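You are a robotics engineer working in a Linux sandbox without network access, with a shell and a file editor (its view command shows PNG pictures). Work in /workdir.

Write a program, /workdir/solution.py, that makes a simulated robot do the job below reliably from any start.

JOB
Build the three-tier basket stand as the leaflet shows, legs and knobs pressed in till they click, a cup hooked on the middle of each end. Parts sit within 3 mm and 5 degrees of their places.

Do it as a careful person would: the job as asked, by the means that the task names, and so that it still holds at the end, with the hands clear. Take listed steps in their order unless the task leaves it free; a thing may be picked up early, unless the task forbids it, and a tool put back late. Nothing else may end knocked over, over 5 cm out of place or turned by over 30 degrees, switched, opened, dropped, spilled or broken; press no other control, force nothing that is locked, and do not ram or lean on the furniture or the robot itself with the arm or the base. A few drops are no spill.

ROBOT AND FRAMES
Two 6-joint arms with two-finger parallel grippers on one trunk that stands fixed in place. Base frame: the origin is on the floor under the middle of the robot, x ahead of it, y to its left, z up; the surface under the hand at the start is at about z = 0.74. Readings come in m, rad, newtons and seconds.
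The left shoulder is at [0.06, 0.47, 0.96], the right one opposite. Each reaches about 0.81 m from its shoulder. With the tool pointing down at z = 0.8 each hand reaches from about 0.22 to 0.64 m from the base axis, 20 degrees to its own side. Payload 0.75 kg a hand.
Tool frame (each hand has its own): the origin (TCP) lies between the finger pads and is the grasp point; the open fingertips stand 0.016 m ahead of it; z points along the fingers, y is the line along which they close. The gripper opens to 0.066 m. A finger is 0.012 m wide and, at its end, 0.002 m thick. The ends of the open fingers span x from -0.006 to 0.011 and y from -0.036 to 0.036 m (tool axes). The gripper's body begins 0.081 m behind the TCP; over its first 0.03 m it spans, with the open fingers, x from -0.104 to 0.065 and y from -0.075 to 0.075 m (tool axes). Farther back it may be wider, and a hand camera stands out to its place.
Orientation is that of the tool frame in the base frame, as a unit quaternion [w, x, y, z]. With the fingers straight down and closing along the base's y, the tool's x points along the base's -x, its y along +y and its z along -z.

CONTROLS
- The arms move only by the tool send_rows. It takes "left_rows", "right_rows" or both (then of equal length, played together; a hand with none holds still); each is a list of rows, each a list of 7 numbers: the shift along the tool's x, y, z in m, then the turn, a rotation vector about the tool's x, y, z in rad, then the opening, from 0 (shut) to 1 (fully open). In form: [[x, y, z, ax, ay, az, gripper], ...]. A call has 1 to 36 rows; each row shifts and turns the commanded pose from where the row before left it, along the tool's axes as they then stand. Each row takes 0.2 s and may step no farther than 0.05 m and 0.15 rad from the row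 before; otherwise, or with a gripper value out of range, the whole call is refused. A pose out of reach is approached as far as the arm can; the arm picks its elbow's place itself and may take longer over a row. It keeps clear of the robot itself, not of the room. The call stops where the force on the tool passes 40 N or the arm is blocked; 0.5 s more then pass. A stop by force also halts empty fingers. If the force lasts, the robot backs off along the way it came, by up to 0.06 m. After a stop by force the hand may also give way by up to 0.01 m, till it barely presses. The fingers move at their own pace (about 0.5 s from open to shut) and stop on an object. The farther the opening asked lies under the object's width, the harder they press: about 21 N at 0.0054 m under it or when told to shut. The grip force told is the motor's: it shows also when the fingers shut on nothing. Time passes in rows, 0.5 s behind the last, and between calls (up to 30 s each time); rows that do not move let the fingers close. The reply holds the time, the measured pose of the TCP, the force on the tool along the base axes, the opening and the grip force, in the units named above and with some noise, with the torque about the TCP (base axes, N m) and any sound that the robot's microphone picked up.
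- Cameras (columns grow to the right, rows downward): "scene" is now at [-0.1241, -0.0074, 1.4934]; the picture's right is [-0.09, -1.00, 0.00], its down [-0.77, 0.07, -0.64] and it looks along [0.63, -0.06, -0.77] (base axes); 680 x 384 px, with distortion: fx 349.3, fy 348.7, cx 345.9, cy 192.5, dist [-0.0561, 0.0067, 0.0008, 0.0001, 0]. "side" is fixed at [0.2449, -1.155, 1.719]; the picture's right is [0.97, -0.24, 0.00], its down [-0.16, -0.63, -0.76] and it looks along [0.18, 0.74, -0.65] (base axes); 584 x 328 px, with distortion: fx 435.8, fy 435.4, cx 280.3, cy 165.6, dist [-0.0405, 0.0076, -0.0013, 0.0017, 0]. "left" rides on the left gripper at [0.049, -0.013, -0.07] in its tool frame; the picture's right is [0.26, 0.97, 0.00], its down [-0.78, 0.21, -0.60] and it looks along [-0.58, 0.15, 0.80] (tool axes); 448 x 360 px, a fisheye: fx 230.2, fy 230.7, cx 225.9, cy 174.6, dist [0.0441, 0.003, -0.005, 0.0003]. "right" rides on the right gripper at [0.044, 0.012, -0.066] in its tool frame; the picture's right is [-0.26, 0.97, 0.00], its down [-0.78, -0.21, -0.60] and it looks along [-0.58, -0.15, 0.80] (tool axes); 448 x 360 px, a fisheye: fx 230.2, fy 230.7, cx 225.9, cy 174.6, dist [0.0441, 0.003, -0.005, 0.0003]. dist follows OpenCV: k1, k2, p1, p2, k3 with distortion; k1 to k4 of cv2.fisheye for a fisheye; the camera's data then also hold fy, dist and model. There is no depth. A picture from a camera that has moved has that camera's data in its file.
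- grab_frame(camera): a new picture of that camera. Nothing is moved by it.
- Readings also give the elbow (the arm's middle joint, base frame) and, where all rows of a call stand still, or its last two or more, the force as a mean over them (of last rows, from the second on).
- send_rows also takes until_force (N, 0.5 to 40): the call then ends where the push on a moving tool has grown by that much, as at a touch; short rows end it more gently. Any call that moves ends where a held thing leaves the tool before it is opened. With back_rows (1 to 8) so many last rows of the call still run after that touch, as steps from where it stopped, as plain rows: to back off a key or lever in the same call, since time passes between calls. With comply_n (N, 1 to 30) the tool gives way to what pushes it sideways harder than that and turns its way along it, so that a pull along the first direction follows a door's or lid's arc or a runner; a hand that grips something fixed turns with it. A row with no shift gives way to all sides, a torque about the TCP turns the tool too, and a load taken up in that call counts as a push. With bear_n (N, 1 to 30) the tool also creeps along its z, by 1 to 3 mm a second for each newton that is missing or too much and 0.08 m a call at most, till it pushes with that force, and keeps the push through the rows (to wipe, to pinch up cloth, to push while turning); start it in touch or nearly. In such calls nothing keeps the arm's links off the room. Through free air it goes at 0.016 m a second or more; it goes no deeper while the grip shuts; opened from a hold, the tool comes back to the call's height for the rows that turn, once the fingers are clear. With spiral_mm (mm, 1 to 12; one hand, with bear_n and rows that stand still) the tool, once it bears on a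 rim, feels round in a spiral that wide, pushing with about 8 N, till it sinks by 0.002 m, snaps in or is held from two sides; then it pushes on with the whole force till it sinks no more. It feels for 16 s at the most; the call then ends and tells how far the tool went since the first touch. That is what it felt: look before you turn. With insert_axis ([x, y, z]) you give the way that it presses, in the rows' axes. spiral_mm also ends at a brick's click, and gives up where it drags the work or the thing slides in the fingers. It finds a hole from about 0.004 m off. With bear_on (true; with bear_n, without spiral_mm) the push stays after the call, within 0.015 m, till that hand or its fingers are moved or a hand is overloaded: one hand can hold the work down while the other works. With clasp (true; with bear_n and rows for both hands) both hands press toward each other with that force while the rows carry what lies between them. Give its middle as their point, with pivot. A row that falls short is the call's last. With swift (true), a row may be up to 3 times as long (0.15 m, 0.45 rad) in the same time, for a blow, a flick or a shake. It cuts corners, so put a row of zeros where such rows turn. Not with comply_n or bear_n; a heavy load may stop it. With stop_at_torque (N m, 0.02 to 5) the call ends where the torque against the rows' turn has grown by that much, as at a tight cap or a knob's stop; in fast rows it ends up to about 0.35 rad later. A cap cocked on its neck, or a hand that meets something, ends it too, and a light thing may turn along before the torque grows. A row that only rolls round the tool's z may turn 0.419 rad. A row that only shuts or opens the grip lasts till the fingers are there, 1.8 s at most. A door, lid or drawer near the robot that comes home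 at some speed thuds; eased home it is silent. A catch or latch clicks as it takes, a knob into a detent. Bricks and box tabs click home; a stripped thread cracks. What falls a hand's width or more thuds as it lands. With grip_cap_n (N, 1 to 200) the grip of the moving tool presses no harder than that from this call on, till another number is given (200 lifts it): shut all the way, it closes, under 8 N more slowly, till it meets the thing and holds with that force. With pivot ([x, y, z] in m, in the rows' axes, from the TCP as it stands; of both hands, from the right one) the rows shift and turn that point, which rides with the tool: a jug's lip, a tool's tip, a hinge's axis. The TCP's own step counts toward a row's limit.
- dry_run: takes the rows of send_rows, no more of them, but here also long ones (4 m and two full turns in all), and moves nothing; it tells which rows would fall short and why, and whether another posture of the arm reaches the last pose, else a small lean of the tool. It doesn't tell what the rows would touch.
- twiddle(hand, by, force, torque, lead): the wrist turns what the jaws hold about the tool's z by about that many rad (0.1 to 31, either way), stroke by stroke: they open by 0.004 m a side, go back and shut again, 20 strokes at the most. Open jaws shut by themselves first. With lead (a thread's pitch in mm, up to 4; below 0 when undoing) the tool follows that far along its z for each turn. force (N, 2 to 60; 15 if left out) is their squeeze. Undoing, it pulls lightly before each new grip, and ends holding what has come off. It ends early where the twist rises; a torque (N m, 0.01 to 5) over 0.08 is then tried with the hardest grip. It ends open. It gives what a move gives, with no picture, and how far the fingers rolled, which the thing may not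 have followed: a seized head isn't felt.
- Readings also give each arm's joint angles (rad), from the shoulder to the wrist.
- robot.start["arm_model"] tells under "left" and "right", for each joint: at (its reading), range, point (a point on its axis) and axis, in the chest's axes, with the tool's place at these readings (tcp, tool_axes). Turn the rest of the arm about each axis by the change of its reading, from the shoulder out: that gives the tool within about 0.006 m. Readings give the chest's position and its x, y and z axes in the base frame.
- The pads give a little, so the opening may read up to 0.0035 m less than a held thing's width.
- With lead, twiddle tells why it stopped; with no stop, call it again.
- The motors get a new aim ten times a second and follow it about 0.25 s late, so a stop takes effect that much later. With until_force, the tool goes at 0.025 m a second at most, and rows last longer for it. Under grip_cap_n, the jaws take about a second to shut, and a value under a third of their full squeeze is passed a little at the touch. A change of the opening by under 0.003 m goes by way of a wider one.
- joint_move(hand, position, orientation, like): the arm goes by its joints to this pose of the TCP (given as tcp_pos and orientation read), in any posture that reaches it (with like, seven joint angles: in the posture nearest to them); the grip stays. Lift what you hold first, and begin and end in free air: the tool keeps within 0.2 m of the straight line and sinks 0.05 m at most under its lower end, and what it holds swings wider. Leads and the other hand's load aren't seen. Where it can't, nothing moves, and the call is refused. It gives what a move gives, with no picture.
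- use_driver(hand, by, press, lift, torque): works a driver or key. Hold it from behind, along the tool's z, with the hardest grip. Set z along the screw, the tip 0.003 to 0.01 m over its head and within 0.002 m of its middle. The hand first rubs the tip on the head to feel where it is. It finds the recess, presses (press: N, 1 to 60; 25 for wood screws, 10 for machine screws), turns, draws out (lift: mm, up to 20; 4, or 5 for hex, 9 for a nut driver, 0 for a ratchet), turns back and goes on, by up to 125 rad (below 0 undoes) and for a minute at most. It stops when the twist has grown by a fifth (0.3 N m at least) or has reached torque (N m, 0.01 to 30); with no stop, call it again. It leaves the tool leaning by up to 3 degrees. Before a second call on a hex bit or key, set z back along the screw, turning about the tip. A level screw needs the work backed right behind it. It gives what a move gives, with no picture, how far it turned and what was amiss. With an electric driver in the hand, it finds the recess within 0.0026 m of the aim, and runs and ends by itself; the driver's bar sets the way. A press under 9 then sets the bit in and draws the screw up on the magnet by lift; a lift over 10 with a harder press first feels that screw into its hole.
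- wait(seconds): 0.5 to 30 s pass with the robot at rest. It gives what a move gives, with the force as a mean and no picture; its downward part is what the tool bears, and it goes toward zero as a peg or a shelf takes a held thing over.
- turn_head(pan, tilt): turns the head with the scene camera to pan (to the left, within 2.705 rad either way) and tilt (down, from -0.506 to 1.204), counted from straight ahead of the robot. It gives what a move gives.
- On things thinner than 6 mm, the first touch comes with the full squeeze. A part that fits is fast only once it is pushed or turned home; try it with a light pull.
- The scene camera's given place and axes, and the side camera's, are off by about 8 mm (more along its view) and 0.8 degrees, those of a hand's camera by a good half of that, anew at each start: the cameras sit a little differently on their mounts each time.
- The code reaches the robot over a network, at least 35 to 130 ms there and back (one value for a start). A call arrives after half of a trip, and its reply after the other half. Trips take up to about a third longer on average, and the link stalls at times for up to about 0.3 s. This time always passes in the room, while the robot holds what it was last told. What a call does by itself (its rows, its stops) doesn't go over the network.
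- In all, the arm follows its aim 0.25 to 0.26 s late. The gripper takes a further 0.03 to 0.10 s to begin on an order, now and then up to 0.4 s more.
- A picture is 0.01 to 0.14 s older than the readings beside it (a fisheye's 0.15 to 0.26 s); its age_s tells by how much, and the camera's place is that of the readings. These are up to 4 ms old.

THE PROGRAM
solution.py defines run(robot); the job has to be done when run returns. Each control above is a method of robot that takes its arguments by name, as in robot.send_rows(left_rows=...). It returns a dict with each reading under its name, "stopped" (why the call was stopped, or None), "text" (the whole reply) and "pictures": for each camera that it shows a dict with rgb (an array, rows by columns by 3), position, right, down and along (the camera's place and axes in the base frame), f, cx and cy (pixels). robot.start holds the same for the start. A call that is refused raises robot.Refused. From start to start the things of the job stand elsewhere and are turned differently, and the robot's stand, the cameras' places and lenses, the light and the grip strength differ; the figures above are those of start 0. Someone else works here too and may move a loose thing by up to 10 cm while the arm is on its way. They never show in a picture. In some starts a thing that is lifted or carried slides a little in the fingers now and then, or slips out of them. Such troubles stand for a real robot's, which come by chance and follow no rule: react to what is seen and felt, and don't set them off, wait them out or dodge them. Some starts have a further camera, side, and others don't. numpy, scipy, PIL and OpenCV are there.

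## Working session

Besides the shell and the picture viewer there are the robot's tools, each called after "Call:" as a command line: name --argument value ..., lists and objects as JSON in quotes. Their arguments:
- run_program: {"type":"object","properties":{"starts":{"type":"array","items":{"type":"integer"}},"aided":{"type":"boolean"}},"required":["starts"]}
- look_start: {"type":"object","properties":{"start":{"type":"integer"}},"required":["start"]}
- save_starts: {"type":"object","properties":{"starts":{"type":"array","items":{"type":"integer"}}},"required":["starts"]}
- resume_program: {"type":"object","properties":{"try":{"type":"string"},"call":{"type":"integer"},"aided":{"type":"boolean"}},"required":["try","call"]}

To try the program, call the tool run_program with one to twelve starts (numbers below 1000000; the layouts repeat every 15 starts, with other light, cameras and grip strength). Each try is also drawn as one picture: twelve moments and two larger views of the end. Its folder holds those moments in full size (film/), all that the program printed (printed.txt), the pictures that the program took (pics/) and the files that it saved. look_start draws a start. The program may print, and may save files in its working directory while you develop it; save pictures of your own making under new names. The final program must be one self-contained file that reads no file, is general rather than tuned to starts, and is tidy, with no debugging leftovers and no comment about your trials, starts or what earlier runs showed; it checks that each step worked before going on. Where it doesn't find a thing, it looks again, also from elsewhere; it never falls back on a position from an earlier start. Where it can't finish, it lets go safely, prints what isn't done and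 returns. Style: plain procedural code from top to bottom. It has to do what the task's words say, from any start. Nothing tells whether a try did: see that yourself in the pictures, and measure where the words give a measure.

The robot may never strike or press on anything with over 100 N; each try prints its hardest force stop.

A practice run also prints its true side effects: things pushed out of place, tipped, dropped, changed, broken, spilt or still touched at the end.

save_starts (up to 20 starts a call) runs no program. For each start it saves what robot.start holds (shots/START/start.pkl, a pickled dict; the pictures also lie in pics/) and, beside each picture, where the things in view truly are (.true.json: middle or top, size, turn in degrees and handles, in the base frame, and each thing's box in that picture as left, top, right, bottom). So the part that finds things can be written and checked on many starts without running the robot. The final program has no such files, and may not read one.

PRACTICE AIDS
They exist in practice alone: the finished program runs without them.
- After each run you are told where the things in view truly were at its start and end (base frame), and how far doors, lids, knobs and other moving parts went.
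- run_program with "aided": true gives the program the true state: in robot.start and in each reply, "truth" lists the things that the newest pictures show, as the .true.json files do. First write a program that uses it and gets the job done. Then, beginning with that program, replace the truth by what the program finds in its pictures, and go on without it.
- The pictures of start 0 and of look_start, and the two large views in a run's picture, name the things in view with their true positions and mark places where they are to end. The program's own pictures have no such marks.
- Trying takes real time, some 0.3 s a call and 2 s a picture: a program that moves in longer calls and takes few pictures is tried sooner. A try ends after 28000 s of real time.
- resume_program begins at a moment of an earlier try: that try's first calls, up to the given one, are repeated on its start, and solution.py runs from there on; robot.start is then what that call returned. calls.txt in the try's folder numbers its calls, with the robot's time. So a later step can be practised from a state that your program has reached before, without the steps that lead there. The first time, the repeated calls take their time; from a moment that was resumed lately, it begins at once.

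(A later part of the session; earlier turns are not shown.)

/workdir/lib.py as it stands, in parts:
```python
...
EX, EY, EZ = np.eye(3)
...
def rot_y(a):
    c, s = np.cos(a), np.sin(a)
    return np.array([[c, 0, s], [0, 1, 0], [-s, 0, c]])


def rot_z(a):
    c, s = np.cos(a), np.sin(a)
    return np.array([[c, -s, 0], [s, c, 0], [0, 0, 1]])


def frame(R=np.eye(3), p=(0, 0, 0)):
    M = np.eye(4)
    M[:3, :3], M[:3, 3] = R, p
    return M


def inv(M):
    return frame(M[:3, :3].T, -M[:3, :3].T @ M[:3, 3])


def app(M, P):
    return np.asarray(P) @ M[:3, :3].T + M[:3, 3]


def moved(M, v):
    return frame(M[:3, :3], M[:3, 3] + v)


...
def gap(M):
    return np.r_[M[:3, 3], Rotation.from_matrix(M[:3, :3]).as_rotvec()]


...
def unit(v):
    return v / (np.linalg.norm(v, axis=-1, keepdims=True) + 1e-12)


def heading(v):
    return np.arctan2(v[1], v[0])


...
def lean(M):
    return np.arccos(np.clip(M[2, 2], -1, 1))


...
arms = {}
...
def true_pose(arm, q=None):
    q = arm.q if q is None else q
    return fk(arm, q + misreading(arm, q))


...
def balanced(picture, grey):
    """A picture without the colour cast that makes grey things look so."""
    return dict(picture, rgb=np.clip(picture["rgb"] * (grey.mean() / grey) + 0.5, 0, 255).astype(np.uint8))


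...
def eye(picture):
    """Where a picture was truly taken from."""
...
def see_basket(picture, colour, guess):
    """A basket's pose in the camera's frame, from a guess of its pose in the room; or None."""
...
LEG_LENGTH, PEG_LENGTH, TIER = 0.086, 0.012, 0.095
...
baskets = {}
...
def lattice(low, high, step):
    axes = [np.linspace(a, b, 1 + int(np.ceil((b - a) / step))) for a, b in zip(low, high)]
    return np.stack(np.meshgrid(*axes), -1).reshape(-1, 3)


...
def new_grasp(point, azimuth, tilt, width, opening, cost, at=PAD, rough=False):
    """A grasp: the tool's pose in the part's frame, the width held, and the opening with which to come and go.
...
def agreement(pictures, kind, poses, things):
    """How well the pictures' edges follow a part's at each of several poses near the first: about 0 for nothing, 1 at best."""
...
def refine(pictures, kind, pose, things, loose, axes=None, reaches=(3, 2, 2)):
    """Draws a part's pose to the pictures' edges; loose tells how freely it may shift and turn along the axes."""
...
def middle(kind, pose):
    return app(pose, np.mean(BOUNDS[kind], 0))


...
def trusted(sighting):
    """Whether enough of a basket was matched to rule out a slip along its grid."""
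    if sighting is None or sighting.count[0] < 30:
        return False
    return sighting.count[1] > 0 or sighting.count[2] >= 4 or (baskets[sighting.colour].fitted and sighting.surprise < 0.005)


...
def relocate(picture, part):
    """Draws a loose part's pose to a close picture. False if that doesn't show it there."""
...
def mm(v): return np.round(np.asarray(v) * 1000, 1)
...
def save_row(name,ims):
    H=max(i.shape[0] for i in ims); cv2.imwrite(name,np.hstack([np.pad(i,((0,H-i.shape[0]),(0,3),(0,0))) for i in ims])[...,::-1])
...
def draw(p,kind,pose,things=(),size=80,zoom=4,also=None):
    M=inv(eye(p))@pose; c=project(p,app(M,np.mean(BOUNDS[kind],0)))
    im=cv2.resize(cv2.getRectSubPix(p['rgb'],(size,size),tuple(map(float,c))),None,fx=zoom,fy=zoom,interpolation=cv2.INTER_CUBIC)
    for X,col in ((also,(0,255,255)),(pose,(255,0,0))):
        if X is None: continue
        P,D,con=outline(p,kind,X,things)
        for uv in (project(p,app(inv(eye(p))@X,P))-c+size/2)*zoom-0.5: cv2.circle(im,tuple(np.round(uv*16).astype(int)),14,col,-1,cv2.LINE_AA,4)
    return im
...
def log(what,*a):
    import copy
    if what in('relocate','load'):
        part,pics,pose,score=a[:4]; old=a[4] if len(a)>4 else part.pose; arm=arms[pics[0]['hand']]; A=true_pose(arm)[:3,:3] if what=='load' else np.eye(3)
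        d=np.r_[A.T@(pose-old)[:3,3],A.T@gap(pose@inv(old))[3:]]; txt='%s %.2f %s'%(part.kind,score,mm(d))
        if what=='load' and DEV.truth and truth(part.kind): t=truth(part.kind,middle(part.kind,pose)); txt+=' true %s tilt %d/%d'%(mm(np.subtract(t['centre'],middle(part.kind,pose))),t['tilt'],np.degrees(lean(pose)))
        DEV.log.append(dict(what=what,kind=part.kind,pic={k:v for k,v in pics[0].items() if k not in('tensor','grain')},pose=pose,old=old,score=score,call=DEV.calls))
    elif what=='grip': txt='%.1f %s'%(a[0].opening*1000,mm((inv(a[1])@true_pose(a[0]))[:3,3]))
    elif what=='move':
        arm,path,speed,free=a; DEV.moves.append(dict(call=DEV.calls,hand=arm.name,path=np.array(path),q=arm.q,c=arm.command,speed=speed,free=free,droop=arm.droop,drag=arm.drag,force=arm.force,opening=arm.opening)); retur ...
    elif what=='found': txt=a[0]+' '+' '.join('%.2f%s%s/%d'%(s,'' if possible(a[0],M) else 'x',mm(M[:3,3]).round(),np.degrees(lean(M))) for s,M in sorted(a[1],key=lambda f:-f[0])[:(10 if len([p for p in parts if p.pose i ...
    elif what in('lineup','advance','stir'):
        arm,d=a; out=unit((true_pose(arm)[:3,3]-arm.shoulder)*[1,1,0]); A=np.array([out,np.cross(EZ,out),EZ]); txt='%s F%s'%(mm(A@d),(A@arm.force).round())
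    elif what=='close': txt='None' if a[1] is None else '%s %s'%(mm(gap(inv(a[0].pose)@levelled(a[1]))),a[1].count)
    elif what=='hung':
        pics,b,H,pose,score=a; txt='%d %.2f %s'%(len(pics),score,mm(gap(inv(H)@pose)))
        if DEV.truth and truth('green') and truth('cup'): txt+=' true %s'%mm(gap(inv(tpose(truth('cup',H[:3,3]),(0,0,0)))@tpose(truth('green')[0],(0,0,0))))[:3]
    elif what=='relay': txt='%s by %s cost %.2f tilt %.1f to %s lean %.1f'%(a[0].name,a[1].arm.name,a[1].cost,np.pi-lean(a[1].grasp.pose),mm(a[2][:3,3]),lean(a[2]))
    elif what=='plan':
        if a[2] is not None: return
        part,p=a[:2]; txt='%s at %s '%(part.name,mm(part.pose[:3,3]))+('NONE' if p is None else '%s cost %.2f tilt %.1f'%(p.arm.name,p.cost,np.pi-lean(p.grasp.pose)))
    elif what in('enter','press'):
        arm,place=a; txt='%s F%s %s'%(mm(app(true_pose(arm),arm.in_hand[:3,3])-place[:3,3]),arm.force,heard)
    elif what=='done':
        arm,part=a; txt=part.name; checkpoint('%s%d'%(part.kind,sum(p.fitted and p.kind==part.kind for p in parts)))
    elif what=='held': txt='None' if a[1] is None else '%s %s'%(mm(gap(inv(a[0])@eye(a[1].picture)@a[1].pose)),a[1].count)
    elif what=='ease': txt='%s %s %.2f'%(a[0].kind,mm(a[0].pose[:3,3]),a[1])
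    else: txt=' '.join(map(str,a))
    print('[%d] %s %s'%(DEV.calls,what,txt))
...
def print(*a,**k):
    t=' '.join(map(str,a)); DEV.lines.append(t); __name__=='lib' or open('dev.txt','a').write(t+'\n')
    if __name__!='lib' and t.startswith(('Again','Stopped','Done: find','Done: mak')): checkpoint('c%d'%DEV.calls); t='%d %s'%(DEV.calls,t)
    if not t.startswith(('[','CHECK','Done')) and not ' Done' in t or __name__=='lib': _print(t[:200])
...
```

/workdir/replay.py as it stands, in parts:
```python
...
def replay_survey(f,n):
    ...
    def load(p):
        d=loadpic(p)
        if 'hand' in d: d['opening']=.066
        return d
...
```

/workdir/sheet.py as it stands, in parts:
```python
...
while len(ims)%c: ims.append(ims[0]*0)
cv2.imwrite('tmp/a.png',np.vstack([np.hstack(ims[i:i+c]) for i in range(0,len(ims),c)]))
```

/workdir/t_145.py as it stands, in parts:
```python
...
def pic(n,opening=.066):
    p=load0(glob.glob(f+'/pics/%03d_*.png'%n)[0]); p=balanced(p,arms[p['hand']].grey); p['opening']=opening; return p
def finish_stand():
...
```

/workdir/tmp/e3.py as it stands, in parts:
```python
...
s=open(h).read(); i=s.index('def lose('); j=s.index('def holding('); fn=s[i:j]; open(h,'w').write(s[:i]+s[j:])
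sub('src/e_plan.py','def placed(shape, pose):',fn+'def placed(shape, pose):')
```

```bash
cd /workdir && sed -n 996,1138p solution.py; sed -n 600,720p solution.py
```

```text
# ---------------------------------------------------------------- seeing small parts

def lathe(*profile):
    a = np.arange(24) * np.pi / 12
    return np.vstack([np.c_[r * np.cos(a), r * np.sin(a), np.full(24, z)] for r, z in profile])


def rounded_box(half, radius, *heights):
    return np.array([[x * (half[0] - radius + radius * np.cos(a)), y * (half[1] - radius + radius * np.sin(a)), z]
                     for x in (-1, 1) for y in (-1, 1) for a in np.linspace(0, np.pi / 2, 4) for z in heights])


def solid(*clouds, hollow=None):
    """A shape made of convex pieces: their planes, and points on its edges with direction, length and both faces' normals."""
    planes, samples = [], []
    for cloud in clouds + (() if hollow is None else (hollow,)):
        hull = ConvexHull(cloud)
        if cloud is not hollow:
            planes.append(np.unique(hull.equations.round(6), axis=0))
        for f, g in ((f, g) for f, near in enumerate(hull.neighbors) for g in near if f < g):
            a, b = cloud[np.intersect1d(hull.simplices[f], hull.simplices[g])]
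            normals = hull.equations[[f, g], :3]
            if cloud is hollow:
                if min(a[2], b[2]) < cloud[:, 2].max() - 1e-6:
                    continue
                normals = [EZ, -EZ] if normals[0] @ normals[1] < 0.9999 else [EZ, EZ]
            if normals[0] @ normals[1] < 0.9999:
                count = int(np.ceil(np.linalg.norm(b - a) / 0.003))
                samples += [[a + (b - a) * (k + 0.5) / count, (b - a) / count, *normals] for k in range(count)]
    return SimpleNamespace(planes=planes, samples=np.array(samples))


SHAPES = {
    "leg": solid(lathe((0.003, 0), (0.0055, 0.0025), (0.0055, 0.012)), lathe((0.01, 0.012), (0.01, 0.014)),
                 lathe((0.008, 0.014), (0.008, 0.072)), lathe((0.0055, 0.072), (0.0055, 0.0835), (0.003, 0.086))),
    "knob": solid(lathe((0.0033, 0), (0.0056, 0.0025), (0.0056, 0.012)),
                  lathe((0.0097, 0.012), (0.0098, 0.024), (0.0076, 0.0285), (0.0045, 0.03))),
    "holder": solid(lathe((0.012, 0), (0.012, 0.013)), hollow=lathe((0.006, 0), (0.006, 0.013))),
    "cup": solid(rounded_box(CUP_HALF, 0.005, 0, 0.0428),
                 box_corners([0.0155, -0.014, 0.0428], [HOOK_REACH, 0.014, CUP_HEIGHT]),
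                 box_corners([0.0235, -0.014, 0.03], [HOOK_REACH, 0.014, 0.0428]),
                 hollow=rounded_box(CUP_HALF - 0.002, 0.003, 0, 0.0428)),
    "basket": solid(box_corners([*-HALF, 0], [*HALF, GRID_HEIGHT]),
                    *[box_corners([*(s * corner * HALF), 0], [*(s * HALF - 0.003 * s * (corner > 0)), RIM])
                      for s in (-1, 1) for corner in (np.array([1, -1]), np.array([-1, 1]))]),
}


def hidden_by(planes, origin, P, slack=0.0003):
    """Whether a convex piece lies between the origin and each point."""
    start = (planes[:, :3] @ origin + planes[:, 3] + slack)[:, None]
    rise = planes[:, :3] @ (P - origin).T
    t = -start / np.where(np.abs(rise) < 1e-12, 1e-12, rise)
    return np.where(rise < 0, t, 0).max(0, initial=0) < np.where(rise >= 0, t, 1).min(0, initial=1)


def in_sight(picture, P, things):
    """Whether points are in a picture, and hidden neither by the fingers nor by the things."""
    E = eye(picture)
    seen = in_picture(picture, app(inv(E), P))
    screens = [(thing.pose, SHAPES[thing.kind].planes) for thing in things if thing.pose is not None]
    if "hand" in picture:
        screens.append((E @ inv(arms[picture["hand"]].mount), [finger(picture["opening"], s) for s in (-1, 1)]))
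    for M, pieces in screens:
        for planes in pieces:
            seen[seen] = ~hidden_by(planes, app(inv(M), E[:3, 3]), app(inv(M), P[seen]))
    return seen


def outline(picture, kind, pose, things):
    """The visible points of a part's edges in its own frame, their steps along the edge, and which lie on its contour."""
    P, D, N1, N2 = np.moveaxis(SHAPES[kind].samples, 1, 0)
    camera = app(inv(pose), eye(picture)[:3, 3])
    a, b = ((camera - P) * N1).sum(1) > 0, ((camera - P) * N2).sum(1) > 0
    seen = (a != b) | (a & b & ((N1 * N2).sum(1) < 0.5))
    for planes in SHAPES[kind].planes:
        seen[seen] = ~hidden_by(planes, camera, P[seen] + 0.0004 * unit(N1 + N2)[seen], slack=0)
    between = [t for t in things if t.pose is not None and np.linalg.norm(t.pose[:3, 3] - pose[:3, 3]) < 0.25]
    seen[seen] = in_sight(picture, app(pose, P[seen]), between)
    return P[seen], D[seen], (a != b)[seen]


def edge_fields(picture):
    """Adds to a picture its colour gradient's tensor, and the same as a direction with a strength up to one."""
    if "tensor" not in picture:
        image = cv2.GaussianBlur(np.log(picture["rgb"] + np.float32(25)), (0, 0), 0.8)
        tint = image - image.mean(2, keepdims=True)
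        gx, gy = (cv2.Sobel(image + tint, cv2.CV_32F, *d, scale=0.125) for d in ((1, 0), (0, 1)))
        xx, yy, xy = (gx * gx).sum(2), (gy * gy).sum(2), (gx * gy).sum(2)
        picture["tensor"] = np.dstack([xx - yy, 2 * xy])
        picture["grain"] = picture["tensor"] / (xx + yy + 0.03 ** 2)[..., None]
    return picture


def doubled(n):
    return np.stack([n[..., 0] ** 2 - n[..., 1] ** 2, 2 * n[..., 0] * n[..., 1]], -1)


def agreement(pictures, kind, poses, things):
    """How well the pictures' edges follow a part's at each of several poses near the first: about 0 for nothing, 1 at best."""
    total, length = np.zeros(len(poses)), 0.02
    for picture in pictures:
        P, D, contour = outline(picture, kind, poses[0], things)
        if len(P):
            M = inv(eye(picture)) @ np.array(poses)
            n = edge_normals(picture, M[0], P, D)[1]
            weights = np.linalg.norm(np.cross(D, unit(inv(M[0])[:3, 3] - P)), axis=1) * np.where(contour, 1, 0.5)
            uv = project(picture, P @ M[:, :3, :3].transpose(0, 2, 1) + M[:, None, :3, 3])
            total += (pixels(edge_fields(picture)["grain"], uv) * doubled(n)).sum(2) @ weights
            length += weights.sum()
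    return total / length


def nearest_edges(picture, uv, n, reach):
    """How far along n an edge lies from each pixel, and how clear it is."""
    s = np.arange(-reach - 0.5, reach + 0.6, 0.5)
    A = (pixels(edge_fields(picture)["tensor"], uv[:, None] + s[:, None] * n[:, None]) * doubled(n)[:, None]).sum(2)
    A = np.sqrt(np.maximum(A, 0))
    clear = A[:, 1:-1] / (A[:, 1:-1] + 0.03) * ((A[:, 1:-1] > A[:, :-2]) & (A[:, 1:-1] >= A[:, 2:]))
    m, i = np.arange(len(uv)), (clear / (1 + 0.5 * (s[1:-1] / reach) ** 2)).argmax(1) + 1
    return s[i] + 0.5 * parabola_top(A[m, i - 1], A[m, i], A[m, i + 1]), clear[m, i - 1]


def refine(pictures, kind, pose, things, loose, axes=None, reaches=(3, 2, 2)):
    """Draws a part's pose to the pictures' edges; loose tells how freely it may shift and turn along the axes."""
    axes = frame(p=app(pose, np.mean(BOUNDS[kind], 0))) if axes is None else axes
    x, base = np.zeros(6), inv(axes) @ pose
    for reach in reaches:
        matches = []
        for picture in pictures:
            P, D, contour = outline(picture, kind, axes @ shift(x) @ base, things)
            if len(P):
                M = inv(eye(picture)) @ axes
                uv, n = edge_normals(picture, M @ shift(x) @ base, P, D)
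                off, clear = nearest_edges(picture, uv, n, reach)
                scale = clear * np.sqrt(np.linalg.norm(D, axis=1) / 0.003) * np.where(contour, 1, 0.7) / (0.35 * reach)
                matches.append((picture, M, app(base, P), uv + n * off[:, None], n * scale[:, None]))
        if matches:
            x = fit(lambda x: np.concatenate([((project(picture, app(M @ shift(x), P)) - edge) * n).sum(1)
                                              for picture, M, P, edge, n in matches]), x, loose, rounds=2, soft=1.2)[0]
    return axes @ shift(x) @ base


# ---------------------------------------------------------------- calibration

FINGER_OUTLINE = np.array([[0.01405, 0.04446, -0.012], [0.00883, 0.03342, 0.01368],
                           [-0.00108, 0.033, 0.01273], [-0.01778, 0.03749, -0.035]])
TABLE_HEIGHT, MAT_THICKNESS = 0.74, 0.009


def finger_edges():
    points, directions = [], []
    for s in (-1, 1):
        corners = FINGER_OUTLINE * [1, s, 1]
        for a, b, n in zip(corners, corners[1:], (8, 4, 14)):
            points.append(np.linspace(a, b, n + 2)[1:-1])
            directions.append(np.tile(s * unit(b - a), (n, 1)))
    return np.vstack(points), np.vstack(directions)


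def find_mount(arm, pictures):
    """Finds where the camera sits on the hand, from the outline of the open fingers."""
    image = np.mean([p["rgb"].mean(2) for p in pictures], 0).astype(np.float32)
    P, D = finger_edges()
    stated = arm.stated_mount
    n = edge_normals(arm.lens, inv(stated), P, D)[1]
    steps = np.mgrid[-28:29:1.5, -20:21:1.5, -28:29:1.5].reshape(3, -1).T / 1000
    uv = project(arm.lens, app(inv(stated), P[::2] - steps[:, None]))
    dark = np.clip(1.6 - cv2.GaussianBlur(image, (0, 0), 1) / (0.45 * np.percentile(image, 70)), 0, 1)
    step = steps[(pixels(dark, uv - 3 * n[::2]) - pixels(dark, uv + 3 * n[::2])).sum(1).argmax()]
    x = np.r_[step, 0, 0, 0]

    def mount(x):
        return frame(stated[:3, :3] @ rot(x[3:]), stated[:3, 3] + x[:3])

    for reach in (7, 4, 2, 2):
        uv, n = edge_normals(arm.lens, inv(mount(x)), P, D)
        edge = uv + n * steepest(image, uv, n, reach)[0][:, None]
        x, _, r = fit(lambda x: ((project(arm.lens, app(inv(mount(x)), P)) - edge) * n).sum(1) / (0.2 * reach),
                      x, [0.015] * 3 + [0.005] * 3)
    arm.mount = arm.finger_mount = mount(x)
    return np.median(np.abs(r)) < 1.5


def calibrate(sightings):
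    """Fits the joints' misreadings, the cameras' mounts and the baskets' places to all sightings."""
    names = sorted({s.colour for s in sightings})
    first = {name: level(baskets[name].pose) for name in names}
    seen = []
    for s in sightings:
        arm, q = arms[s.picture["hand"]], s.picture["q"]
        noise = 2 * s.cov + np.diag([0.0004] * 3 + [0.0025] * 3) ** 2
        seen.append((arm, q, weight(arm, q), s, np.linalg.cholesky(np.linalg.inv(noise)).T))

    def unpack(x):
        for k, arm in enumerate(arms.values()):
            y = x[18 * k:18 * k + 18]
            arm.offset, arm.flex, arm.mount = y[:6], y[6:12], arm.finger_mount @ shift(y[12:])
        for k, name in enumerate(names):
            dx, dy, turn = x[37 + 3 * k:40 + 3 * k]
            baskets[name].pose = frame(first[name][:3, :3] @ rot_z(turn),
                                       [*(first[name][:2, 3] + [dx, dy]), TABLE_HEIGHT + MAT_THICKNESS + x[36]])

    def residuals(x):
        unpack(x)
        return np.concatenate([scale @ gap(inv(fk(arm, q + arm.offset + arm.flex * load) @ arm.mount @ s.pose)
                                           @ baskets[s.colour].pose) for arm, q, load, s, scale in seen])

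    loose = ([0.03, 0.015, 0.015, 0.05, 0.03, 0.05] + [1e-6, 0.0005, 0.0005, 0.005, 0.005, 1e-6]
             + [0.0004, 0.0004, 0.0008] + [0.004] * 3) * 2 + [0.004] + [0.05, 0.05, 0.3] * len(names)
    x = fit(residuals, np.zeros(len(loose)), loose, rounds=3, soft=60)[0]
    unpack(fit(residuals, x, loose, rounds=4)[0])


# ---------------------------------------------------------------- the parts and the room

LEG_LENGTH, PEG_LENGTH, TIER = 0.086, 0.012, 0.095
CUP_HALF, CUP_HEIGHT, HOOK_REACH = np.array([0.0175, 0.025]), 0.045, 0.0255
BOUNDS = {"leg": ([-0.01, -0.01, 0], [0.01, 0.01, LEG_LENGTH]), "knob": ([-0.01, -0.01, 0], [0.01, 0.01, 0.03]),
          "cup": ([-CUP_HALF[0], -CUP_HALF[1], 0], [HOOK_REACH, CUP_HALF[1], CUP_HEIGHT]),
          "basket": ([*-HALF, 0], [*HALF, RIM]), "holder": ([-0.012, -0.012, 0], [0.012, 0.012, 0.013])}

parts = []
baskets = {}
scenery = []

MAP_STEP = 0.003
MAP = np.stack(np.meshgrid(np.arange(0.16, 0.86, MAP_STEP), np.arange(-0.74, 0.74, MAP_STEP), indexing="ij"), -1)
bench = SimpleNamespace(top=TABLE_HEIGHT + MAT_THICKNESS, table=None, mat=np.ones(MAP.shape[:2], bool))


def map_cell(P):
    cell = np.clip(np.round((P[..., :2] - MAP[0, 0]) / MAP_STEP).astype(int), 0, np.subtract(MAP.shape[:2], 1))
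    return cell[..., 0], cell[..., 1]


def ground(P):
    """The height of the mat or the table under places."""
    return bench.top - MAT_THICKNESS * ~bench.mat[map_cell(P)]


def floor_under(P):
    """The height of what lies open from above at places: the table, the mat or a basket's floor."""
    height = ground(P)
    for M in (b.pose for b in baskets.values() if b.pose is not None):
        inside = (np.abs((P[..., :2] - M[:2, 3]) @ M[:2, :2]) < WALL).all(-1)
        height = np.where(inside, np.maximum(height, M[2, 3] + GRID_HEIGHT), height)
    return height


def lattice(low, high, step):
    axes = [np.linspace(a, b, 1 + int(np.ceil((b - a) / step))) for a, b in zip(low, high)]
    return np.stack(np.meshgrid(*axes), -1).reshape(-1, 3)


def balls(centres, radius):
    return np.c_[centres, np.full(len(centres), radius)]


def open_box(half, height, step):
    P = lattice([*-half, 0.002], [*half, height - 0.002], step)
    return balls(P[(P[:, 2] < 0.003) | np.any(np.abs(P[:, :2]) > half - 1e-4, axis=1)], 0.002)
```

```bash
cd /workdir && cat > t_154.py <<'E'
from replay import *
f='runs/067_start154'; load=replay_survey(f,154)
arm=arms['left']
print('pink',mm(baskets['pink'].pose[:3,3]),np.degrees(heading(baskets['pink'].pose[:3,0])))
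def P(n,op):
    p=balanced(load(glob.glob(f+'/pics/%03d_*.png'%n)[0]),arm.grey); p['opening']=op; return p
leg=min((p for p in parts if p.kind=='leg'),key=lambda p:np.linalg.norm(p.pose[:2,3]-[.515,.079])); print('leg',mm(leg.pose[:3,3]),np.degrees(lean(leg.pose)))
p255=P(255,.034); relocate(p255,leg); print('leg',mm(leg.pose[:3,3]),np.degrees(lean(leg.pose)))
for n in (255,266,268,270,317,326,328,330):
    p=P(n,.0141); T=true_pose(arm,p['q']); print(n,mm(T[:3,3]),'tilt %.1f'%np.degrees(np.pi-lean(T)),'az %.1f'%np.degrees(heading(T[:3,2])),'y_z %.1f'%np.degrees(T[2,1]))
G=frame(rot_z(np.radians(-90)),[.45,-.158,baskets['pink'].pose[2,3]+TIER])
for n in (268,270,328,330):
    p=P(n,.0141); s=see_basket(p,'yellow',G); print(n,None if s is None else (s.count,mm(gap(inv(G)@eye(p)@s.pose)),trusted(s)))
ims=[]
for n in (266,268,270):
    p=P(n,.0141); tool=true_pose(arm,p['q'])
    T=true_pose(arm,p255['q']); t=round((np.pi-lean(T))*10)/10
    grasp=new_grasp(0.052*EZ,0,t,.016,.034,0); gripped=inv(grasp.pose)
    outward = unit(np.cross(EZ, tool[:3, 1]))
    axes = frame(np.c_[-outward, tool[:3, 1], np.cross(tool[:3, 1], outward)], app(tool, grasp.at))
    steps = lattice([-0.001, -0.0015, -0.012], [0.001, 0.0015, 0.004], 0.0005) * [2, 1, 1]
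    oddness = np.linalg.norm(steps * [16, 8, 8], axis=1)
    st, oddness = steps[oddness.argsort()], np.sort(oddness); steps=st@ axes[:3, :3].T
    res={}
    for turn in np.arange(-6,7)*0.04:
        turned = axes @ frame(rot_y(turn)) @ inv(axes) @ tool @ gripped
        a=agreement([p],'leg',[moved(turned,s) for s in steps],[]); m=a-oddness; k=m.argmax()
        pose=refine([p],'leg',moved(turned,steps[k]),[],[0.0002, 0.001, 0.001, 0.002, 0.002, 0.005], axes)
        res[round(turn,2)]=pose
        print(n,'t',t,'turn %.2f'%turn,'a %.2f m %.2f'%(a[k],m[k]),mm(st[k]),'refined %.2f'%agreement([p],'leg',[pose],[])[0],'lean %.1f'%np.degrees(lean(pose)),'foot',mm(pose[:3,3]),'mid',mm(middle('leg',pose)))
    ims.append(draw(p,'leg',res[0],size=240,zoom=3))
save_row('tmp/a.png',ims)
E
python3 t_154.py
```

```text
[0] found leg 0.77[ 522. -348.  752.]/0 0.74[517. 131. 755.]/0 0.72[ 522. -302.  752.]/0 0.67[518.  84. 754.]/0 0.66[518.  38. 753.]/0 0.65[ 522. -442.  752.]/0 0.65[521.  -9. 752.]/0 0.62[ 522. -395.
[0] found cup 0.83[519. 211. 754.]/1 0.82[ 555. -588.  739.]/0
[0] found knob 0.78[ 474. -380.  751.]/0 0.73[ 341. -122.  750.]/0 0.72[ 268. -111.  750.]/0 0.70[463.  72. 752.]/0 0.24x[586. 139. 755.]/0 0.24[ 269. -113.  740.]/0 0.12x[ 712. -261.  742.]/0 0.10x[7
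pink [ 456.3 -156.1  749.1] 90.39987973509568
leg [517.7  84.1 753.9] 2.2588727439225506e-06
[0] relocate leg 0.66 [ 1.2  0.9 -2.   0.   0.   0. ]
leg [518.9  85.  751.9] 0.0
255 [486.4  72.8 840.9] tilt 45.9 az 19.9 y_z 0.2
266 [522.   84.9 832.8] tilt 45.8 az 20.0 y_z 0.5
268 [447.  -32.  994.1] tilt 31.8 az -53.9 y_z 0.1
270 [515.3 -62.9 945.1] tilt 45.6 az -50.1 y_z 0.1
317 [483.2 116.9 843.4] tilt 46.2 az 19.5 y_z -0.2
326 [519.9 130.  836.8] tilt 46.1 az 19.6 y_z -0.5
328 [445.1 -31.1 995.4] tilt 31.8 az -53.8 y_z -0.1
330 [519.4 -68.5 947. ] tilt 46.1 az -50.8 y_z 0.1
268 ([89, 0, 8], array([-3.4,  4.9,  0.2,  9.2,  6.7,  2.9]), True)
270 ([45, 1, 8], array([-3.1,  5.3,  0.6,  7.8, -4.3,  2.5]), True)
328 ([93, 0, 8], array([ -0.4,   5.3,  -0.3,   8.3,   6.6, -14.5]), True)
330 ([38, 0, 8], array([ -0.3,   6.2,   0.3,   6.1,  -5.8, -15.8]), True)
266 t 0.8 turn -0.24 a 0.45 m 0.44 [0. 1. 0.] refined 0.45 lean 13.7 foot [531.4  89.4 780.4] mid [521.9  85.7 822.2]
266 t 0.8 turn -0.20 a 0.50 m 0.48 [-1.   1.  -2.5] refined 0.49 lean 11.4 foot [528.3  88.4 777.6] mid [520.4  85.2 819.7]
266 t 0.8 turn -0.16 a 0.52 m 0.49 [-2.   0.5 -0.5] refined 0.53 lean 9.1 foot [525.6  86.9 778.8] mid [519.2  84.4 821.3]
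266 t 0.8 turn -0.12 a 0.52 m 0.50 [-1.   0.5 -0.5] refined 0.54 lean 6.8 foot [524.5  86.5 778.7] mid [519.8  84.6 821.4]
266 t 0.8 turn -0.08 a 0.53 m 0.50 [-1.   0.5  2.5] refined 0.48 lean 4.6 foot [522.8  85.9 781.4] mid [519.7  84.4 824.3]
266 t 0.8 turn -0.04 a 0.46 m 0.45 [0.  0.  0.5] refined 0.45 lean 2.3 foot [521.8  85.2 779.2] mid [520.3  84.4 822.1]
266 t 0.8 turn 0.00 a 0.48 m 0.45 [1.  0.5 2.5] refined 0.48 lean 0.4 foot [520.8  85.  781.5] mid [520.9  84.7 824.5]
266 t 0.8 turn 0.04 a 0.46 m 0.45 [0.  0.  1.5] refined 0.48 lean 2.4 foot [518.1  83.5 780.4] mid [519.9  83.8 823.4]
266 t 0.8 turn 0.08 a 0.46 m 0.44 [ 1.  -0.5  2. ] refined 0.47 lean 4.6 foot [517.1  83.1 780.7] mid [520.5  84.  823.6]
266 t 0.8 turn 0.12 a 0.44 m 0.40 [ 2.  -0.5  2. ] refined 0.48 lean 6.9 foot [516.   82.6 781.1] mid [521.   84.1 823.8]
266 t 0.8 turn 0.16 a 0.41 m 0.38 [1. 0. 3.] refined 0.42 lean 9.2 foot [513.   82.1 782.2] mid [519.6  84.1 824.7]
266 t 0.8 turn 0.20 a 0.41 m 0.38 [ 0.  -0.5  4. ] refined 0.42 lean 11.5 foot [510.3  80.8 783.7] mid [518.5  83.4 825.8]
266 t 0.8 turn 0.24 a 0.37 m 0.33 [ 1.  -0.5  4. ] refined 0.40 lean 13.8 foot [509.2  80.4 784. ] mid [519.   83.5 825.8]
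268 t 0.8 turn -0.24 a 0.45 m 0.44 [0.  1.5 0. ] refined 0.37 lean 0.3 foot [447.  -28.7 940.6] mid [447.1 -28.9 983.6]
268 t 0.8 turn -0.20 a 0.49 m 0.45 [-2.   0.5 -2. ] refined 0.45 lean 2.6 foot [443.  -26.2 939. ] mid [444.2 -27.8 981.9]
268 t 0.8 turn -0.16 a 0.51 m 0.49 [0.  1.  2.5] refined 0.47 lean 4.9 foot [444.1 -25.5 943.6] mid [446.1 -28.6 986.4]
268 t 0.8 turn -0.12 a 0.51 m 0.50 [-1.   0.5 -0.5] refined 0.51 lean 7.2 foot [441.6 -23.1 940.8] mid [444.7 -27.5 983.4]
268 t 0.8 turn -0.08 a 0.54 m 0.52 [-1.   0.5  0.5] refined 0.54 lean 9.5 foot [440.2 -21.8 941.5] mid [444.4 -27.5 983.9]
268 t 0.8 turn -0.04 a 0.58 m 0.54 [-2.   0.   2.5] refined 0.60 lean 11.8 foot [437.8 -19.7 944.3] mid [443.  -26.8 986.4]
268 t 0.8 turn 0.00 a 0.60 m 0.57 [-1.   0.   2.5] refined 0.61 lean 14.1 foot [437.1 -18.8 944.6] mid [443.3 -27.2 986.3]
268 t 0.8 turn 0.04 a 0.58 m 0.57 [0. 0. 2.] refined 0.55 lean 16.3 foot [436.6 -18.3 944.5] mid [443.8 -28.1 985.8]
268 t 0.8 turn 0.08 a 0.56 m 0.54 [1. 0. 2.] refined 0.56 lean 18.6 foot [435.9 -17.5 945.4] mid [444.  -28.6 986.1]
268 t 0.8 turn 0.12 a 0.54 m 0.51 [2. 0. 2.] refined 0.53 lean 20.9 foot [435.4 -16.9 945.7] mid [444.4 -29.2 985.9]
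268 t 0.8 turn 0.16 a 0.48 m 0.45 [ 2.  -0.5  2. ] refined 0.50 lean 23.1 foot [434.4 -15.5 946.6] mid [444.3 -29.1 986.1]
268 t 0.8 turn 0.20 a 0.41 m 0.36 [ 2.  -0.5  4. ] refined 0.42 lean 25.5 foot [433.1 -13.8 949.9] mid [444.  -28.7 988.7]
268 t 0.8 turn 0.24 a 0.35 m 0.32 [2.  0.5 2. ] refined 0.37 lean 27.8 foot [432.7 -12.  948.4] mid [444.5 -28.3 986.5]
270 t 0.8 turn -0.24 a 0.46 m 0.46 [0. 1. 0.] refined 0.46 lean 13.5 foot [522.8 -69.9 892.5] mid [516.2 -62.2 934.3]
270 t 0.8 turn -0.20 a 0.48 m 0.46 [-1.   0.5  2. ] refined 0.49 lean 11.2 foot [520.4 -67.7 893.8] mid [515.  -61.4 936. ]
270 t 0.8 turn -0.16 a 0.53 m 0.50 [-1.   0.5  2.5] refined 0.52 lean 8.9 foot [519.3 -66.2 894.3] mid [514.9 -61.1 936.8]
270 t 0.8 turn -0.12 a 0.53 m 0.50 [1.  1.  2.5] refined 0.53 lean 6.7 foot [519.5 -65.8 893.8] mid [516.3 -62.  936.5]
270 t 0.8 turn -0.08 a 0.51 m 0.48 [-1.   0.5  2.5] refined 0.51 lean 4.4 foot [516.3 -63.3 893.5] mid [514.1 -60.8 936.4]
270 t 0.8 turn -0.04 a 0.46 m 0.46 [ 0.   0.  -0.5] refined 0.41 lean 2.1 foot [515.5 -62.4 891. ] mid [514.5 -61.2 934. ]
270 t 0.8 turn 0.00 a 0.48 m 0.44 [-2.   0.   2.5] refined 0.48 lean 0.2 foot [512.5 -59.6 893.3] mid [512.6 -59.7 936.3]
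270 t 0.8 turn 0.04 a 0.47 m 0.44 [-1.   0.   2.5] refined 0.45 lean 2.5 foot [511.8 -58.8 893.3] mid [513.  -60.2 936.3]
270 t 0.8 turn 0.08 a 0.45 m 0.43 [ 0.  -0.5  2.5] refined 0.45 lean 4.8 foot [511.  -58.2 893.4] mid [513.3 -60.9 936.3]
270 t 0.8 turn 0.12 a 0.44 m 0.41 [ 1.  -0.5  2.5] refined 0.46 lean 7.1 foot [510.5 -57.2 893.6] mid [513.8 -61.3 936.3]
270 t 0.8 turn 0.16 a 0.41 m 0.37 [ 2.  -0.5  2.5] refined 0.41 lean 9.3 foot [509.8 -56.4 893.9] mid [514.3 -61.8 936.3]
270 t 0.8 turn 0.20 a 0.32 m 0.28 [ 2.  -0.5  3. ] refined 0.34 lean 11.6 foot [508.7 -55.  894.5] mid [514.2 -61.7 936.6]
270 t 0.8 turn 0.24 a 0.28 m 0.27 [ 0.  -0.5 -2. ] refined 0.28 lean 13.9 foot [505.7 -51.9 890.2] mid [512.4 -59.9 931.9]
```

```bash
cd /workdir; ls runs/*/log.pkl | wc -l; grep -h "load leg" runs/*/dev.txt | wc -l; grep -h "load leg" runs/*/dev.txt | grep -c tilt; cat build.py; cat exp21.py; cat full.py
```

```text
119
1479
858
import sys,glob,re
parts=[open(f).read().rstrip('\n')+'\n' for f in sorted(glob.glob('/workdir/src/*.py'))]
dev=open('/workdir/devhooks.py').read()
open('/workdir/lib.py','w').write('\n\n'.join(parts+[dev]))
if len(sys.argv)>1: parts+=[dev,open(sys.argv[1]).read()]
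else: parts=[re.sub(r'(?m)^ +log\(.*\n','',p) for p in parts]
open('/workdir/solution.py','w').write('\n\n'.join(parts))
def test(r):
    r=resume(r,'055_start96/ck_knob3.pkl')
    g=globals(); real_let, real_grip, state = let_go, set_grip, []
    def fake_let(arm,pose,force=0):
        real_let(arm,pose,force)
        if force and not state and 'snap' in heard: state.append(1); heard.discard('snap'); print('FAKE pop')
    def fake_grip(arm,opening):
        real_grip(arm,opening)
        if opening==0 and state==[1]: state.append(2); heard.add('snap'); print('FAKE snap')
    g['let_go'],g['set_grip']=fake_let,fake_grip
    go_on(r,6)
def test(r):
    r=Tap(r); DEV.truth=r.start.get('truth'); _run(r)
```

```bash
cd /workdir && sed -n 2171,2304p solution.py; grep -n "log(" src/h_job.py | head -30
```

```text
# ---------------------------------------------------------------- the job

def recover():
    """Makes sure of what each hand holds after a setback, and seeks what is lost."""
    for arm in arms.values():
        if arm.held is not None and not holding(arm):
            lose(arm.held, true_pose(arm) @ arm.in_hand)
            arm.held = None
    for part in parts:
        if part.pose is None and carrier() is not None and carrier().held is part:
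            part.pose = true_pose(carrier()) @ carrier().in_hand
        elif part.pose is None and part.kind == "basket":
            find_dropped(part)
        elif part.pose is None:
            search(part.last[:2, 3])


def persist(step, *details):
    """Does a step, and begins it again after a setback; now and then with the part taken anew."""
    for attempt in range(1, 13):
        try:
            arm = carrier()
            if attempt % 4 == 0 and arm is not None and holding(arm) and "snap" not in heard:
                part = arm.held
                put_away(arm)
                if arm.held is None and part.pose is not None:
                    lose(part, part.pose)
            recover()
            return step(*details)
        except (Setback, np.linalg.LinAlgError) as trouble:
            print("Again, since %s." % trouble)
    raise GiveUp("it went wrong too often")


def nearest_part(kind, places):
    """The part that a hand holds, or else the loose one for the first of the places, leaving suitable ones for the others."""
    if carrier() is not None:
        return carrier().held
    loose = [p for p in known() if p.kind == kind and not p.fitted]
    return loose[linear_sum_assignment([[apart(place, p.pose) ** 2 for p in loose] for place in places])[1][0]]


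def fill_corner(kind, basket):
    corners = sorted(empty_corners(basket), key=lambda c: -round(seat(basket, c)[0, 3], 1))
    if corners:
        places = [seat(basket, c) for c in corners]
        press_in(fetch(nearest_part(kind, places), places[0]), basket, corners[0])


def fill_corners(kind, colour):
    while empty_corners(baskets[colour]):
        persist(fill_corner, kind, baskets[colour])


def measure_for(part, place, basket, point=None):
    """Measures a basket with the hand that is to bring a part to a place on it, so that this arm's errors cancel."""
    room = obstacles(part)
    choices = serving(takings_of(part), part, place, room) or serving(holds(part), part, place, room)
    arm = other(carrier()) if carrier() is not None else choices[0].arm if choices else arms["right"]
    park(other(arm))
    set_grip(arm, FULL_OPENING)
    locate_basket(arm, basket, point)


def put_on(basket, lower):
    if carrier() is None:
        measure_for(basket, moved(lower.pose, TIER * EZ), lower)
    stack(fetch(basket, moved(lower.pose, TIER * EZ)), lower)


def add_basket(colour, lower):
    persist(put_on, baskets[colour], baskets[lower])


def hook_on(basket, end):
    cups = [p for p in parts if p.kind == "cup"]
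    if not any(p.fitted and apart(p.pose, hanger(basket, end)) < 0.03 for p in cups):
        ends = [end] + [-end] * (sum(not p.fitted for p in cups) - 1)
        cup = nearest_part("cup", [hanger(basket, e) for e in ends])
        measure_for(cup, hanger(basket, end), basket, app(basket.pose, [end * 0.04, 0, RIM]))
        hang(fetch(cup, hanger(basket, end)), basket, end)
    cup = min(cups, key=lambda p: apart(p.pose, hanger(basket, end)))
    centre_cup(cup, basket, end)


def add_cup(end, colour):
    persist(hook_on, baskets[colour], end)


def clear_the_way():
    """Moves the knobs and cups that no hand would get at beside the finished stand."""
    tiers = [moved(baskets["pink"].pose, k * TIER * EZ) for k in range(3)]
    stand = [placed(BALLS["basket"], M) for M in tiers]
    stand += [placed(BALLS["leg"], M @ frame(p=tube - PEG_LENGTH * EZ)) for M in tiers[:2] for tube in TUBES]
    top = SimpleNamespace(pose=tiers[2])
    for part in [p for p in parts if p.kind in ("knob", "cup")]:
        later = np.vstack([obstacles(part, *[p for p in parts if p.kind in ("leg", "basket")])] + stand)
        if all(hold.cost > 2 for hold in serving(holds(part), part, part.pose, later)):
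            places = [seat(top, c) for c in range(4)] if part.kind == "knob" else [hanger(top, e) for e in (-1, 1)]
            settings = serving(holds(part), part, min(places, key=lambda place: apart(place, part.pose)), later)
            relay(part, settings, later)


STEPS = [("finding the parts", survey), ("making room", persist, clear_the_way),
         ("the lower legs", fill_corners, "leg", "pink"), ("the yellow basket", add_basket, "yellow", "pink"),
         ("the upper legs", fill_corners, "leg", "yellow"), ("the green basket", add_basket, "green", "yellow"),
         ("the knobs", fill_corners, "knob", "green"),
         ("the first cup", add_cup, -1, "green"), ("the second cup", add_cup, 1, "green")]


def withdraw():
    """Leaves the hands empty and clear of the work."""
    for last_try, arm in itertools.product((False, False, True), arms.values()):
        try:
            if holding(arm) and "snap" not in heard and not last_try:
                put_away(arm)
            if arm.held is not None:
                advance(arm, moved(true_pose(arm), (bench.top - true_pose(arm)[2, 3]) * EZ))
                let_go(arm, true_pose(arm) @ arm.in_hand)
            park(arm)
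        except (GiveUp, Setback, robot.Refused) as trouble:
            print("While clearing away, %s." % trouble)


def run(robot):
    begin(robot)
    for done, (name, step, *details) in enumerate(STEPS):
        try:
            step(*details)
        except Exception as trouble:
            print("Stopped, since %s. Not done: %s." % (trouble, ", ".join(s[0] for s in STEPS[done:])))
            break
        print("Done: %s." % name)
    withdraw()
7:        log("close", part, sighting)
15:    log("relocate", part, [picture], pose, score)
30:    log("held", true_pose(arm) @ arm.in_hand, sighting)
55:    log("load", arm.held, [picture], pose, score, tool @ arm.gripped)
111:    log("grip", arm, goal)
248:                log("relay", part, *plan)
252:        log("drag", plan[0].name, plan[1][:3, 3], plan[2])
276:        log("relay", basket, hold, pose)
302:        log("plan", part, direct[0] if direct else None, arm)
333:            log("press", arm, true_pose(arm, q) @ arm.in_hand)
346:    log("regrip", arm.opening)
362:        log("enter", arm, seat(basket, corner))
374:    log("done", arm, part)
392:    log("highest", mm(highest_tube(true_pose(arm) @ arm.in_hand, place)))
399:    log("held", place, sighting)
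404:    log("done", arm, basket)
418:        log("enter", arm, place)
422:                log("enter", arm, place)
431:    log("enter", arm, place)
441:    log("hung", pictures, None, place, pose, agreement(pictures, "cup", [pose], things)[0])
583:    log("done", None, cup)
```

```bash
cd /workdir && grep -H "load leg" runs/*/dev.txt | grep tilt | sed -E 's/.*runs\/([0-9]+_start[0-9]+)\/dev.txt:\[([0-9]+)\] load leg ([0-9.-]+) (\[[^]]*\]).*tilt ([0-9]+)\/([0-9]+).*/\1 \2 \3 \5 \6 \4/' > tmp/loads.txt; awk '{print $4}' tmp/loads.txt | sort -n | uniq -c | tr '\n' ';'; echo; awk '$4>=4 || $5>=4' tmp/loads.txt | cut -c1-120 | head -90; echo; grep -c regrip runs/0[45]*/dev.txt | awk -F: '{s+=$2; n++} END{print s, n}'
```

```text
    444 0;    306 1;     67 2;     13 3;      4 4;      1 5;      3 7;      1 13;      1 14;      1 17;      1 21;      1 22;      1 39;      1 56;      1 57;      1 80;      1 86;      1 89;      1 91;      6 92;      1 124;      1 125;
029_start0 173 0.66 5 3 [ 3.5 -0.4  0.3  0.6 59.7 -0.2]
029_start0 346 0.67 2 4 [ 2.7  0.4 -2.5 -4.5 74.4  4.6]
029_start2 162 0.63 4 0 [  1.   -0.5   0.8   3.2 -16.   -3. ]
029_start2 184 0.59 3 4 [ 2.9 -0.2 -3.5  2.8 83.8 -3.6]
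032_start18 106 0.62 1 4 [ 1.5  0.2 -1.3  2.3 76.8 -2.6]
032_start18 110 0.52 4 4 [-0.1 -0.4  1.4 -0.4  0.3  0.1]
032_start18 138 0.61 2 4 [ 2.4  0.1 -2.6 -0.5 87.3  0.9]
034_start33 373 0.72 2 4 [ 3.  -0.4 -0.1  2.5 76.7 -2.4]
040_start41 112 0.47 2 8 [  -7.    -1.4    5.3    0.6 -146.8   -0.1]
040_start41 116 0.50 7 8 [-0.3 -0.2 -0.6 -0.2  0.3  1.1]
040_start42 116 0.54 4 0 [-1.  -0.2  0.4  0.9  0.2 -0.8]
040_start42 120 0.63 4 0 [-0.6 -0.   1.   1.1 -0.2 -0.9]
040_start42 156 0.65 1 4 [ 7.2  1.   9.2 -0.2 79.1 -0.4]
040_start42 379 0.66 89 89 [ 0.3  0.3 -1.6 -0.   0.7 -1.3]
040_start46 354 0.72 91 91 [  0.4  -1.5  -1.6   4.6  -0.2 -14.9]
040_start50 155 0.42 1 8 [ 12.   -0.    0.6  -0.  165.4   0.2]
040_start50 175 0.10 56 8 [ 2.6  0.6  4.3  0.8 -0.   0.2]
040_start50 190 0.15 57 9 [ 4.8 -1.9  3.8  0.8 -0.1  0.2]
041_start47 51 0.70 86 90 [-0.   1.2 -0.1 -4.1 -0.6  8. ]
041_start47 55 0.60 7 8 [  -2.7    0.     7.2    1.  -143.7   -0.5]
043_start48 52 0.61 92 91 [ 0.6 -0.3 -2.2  0.5  1.2 -5.8]
056_start101 298 0.68 124 123 [  1.2  -0.7  -1.8   9.3   0.4 -12.2]
056_start101 325 0.73 92 92 [ 1.5 -0.  -2.6  1.5  0.7 -7.3]
056_start105 423 0.68 92 91 [ 0.2  0.5 -1.3  0.   1.3 -0.2]
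056_start106 238 0.43 1 13 [ 15.8   1.3   0.4  -0.4 228.7   1.8]
056_start106 260 0.48 17 13 [ 9.3  0.8  7.5 -3.5 -0.6 -0.9]
056_start106 280 0.46 14 0 [ 1.4  0.9  0.3 -0.1  0.8 -0. ]
056_start106 303 0.36 39 18 [ -19.     0.7    4.2    0.2 -330.1    0.1]
056_start106 326 0.21 80 19 [ 0.5 -2.2 -2.2  0.9 -0.1 -3.3]
056_start107 197 0.54 2 8 [ 12.6  -0.8   6.9   0.7 152.8  -1.2]
056_start107 217 0.38 21 7 [-1.2 -0.4  2.1 -0.9 -0.1 -0.1]
056_start107 242 0.48 22 17 [ -15.9   -1.4    9.    -1.7 -309.6   -1.1]
056_start107 286 0.57 13 4 [ -20.3   -0.8    0.1   -0.8 -345.5   -0.2]
056_start107 311 0.20 125 1 [-0.   0.8  0.9 -0.4  0.3 -0. ]
056_start107 389 0.72 92 90 [ 0.3 -0.2 -1.   2.1  0.9 -4. ]
056_start107 579 0.66 92 92 [ 0.5 -0.3 -1.4  1.4  0.9 -3.2]
056_start108 344 0.50 3 4 [ -4.2  -1.1   1.   -0.8 -78.9  -0. ]
056_start108 348 0.53 7 0 [ -4.   -0.4   1.3  -1.9 -82.5   1.3]
056_start110 219 0.73 92 91 [-0.1  0.8 -2.6 -2.2  0.2  7.4]

11 75
```

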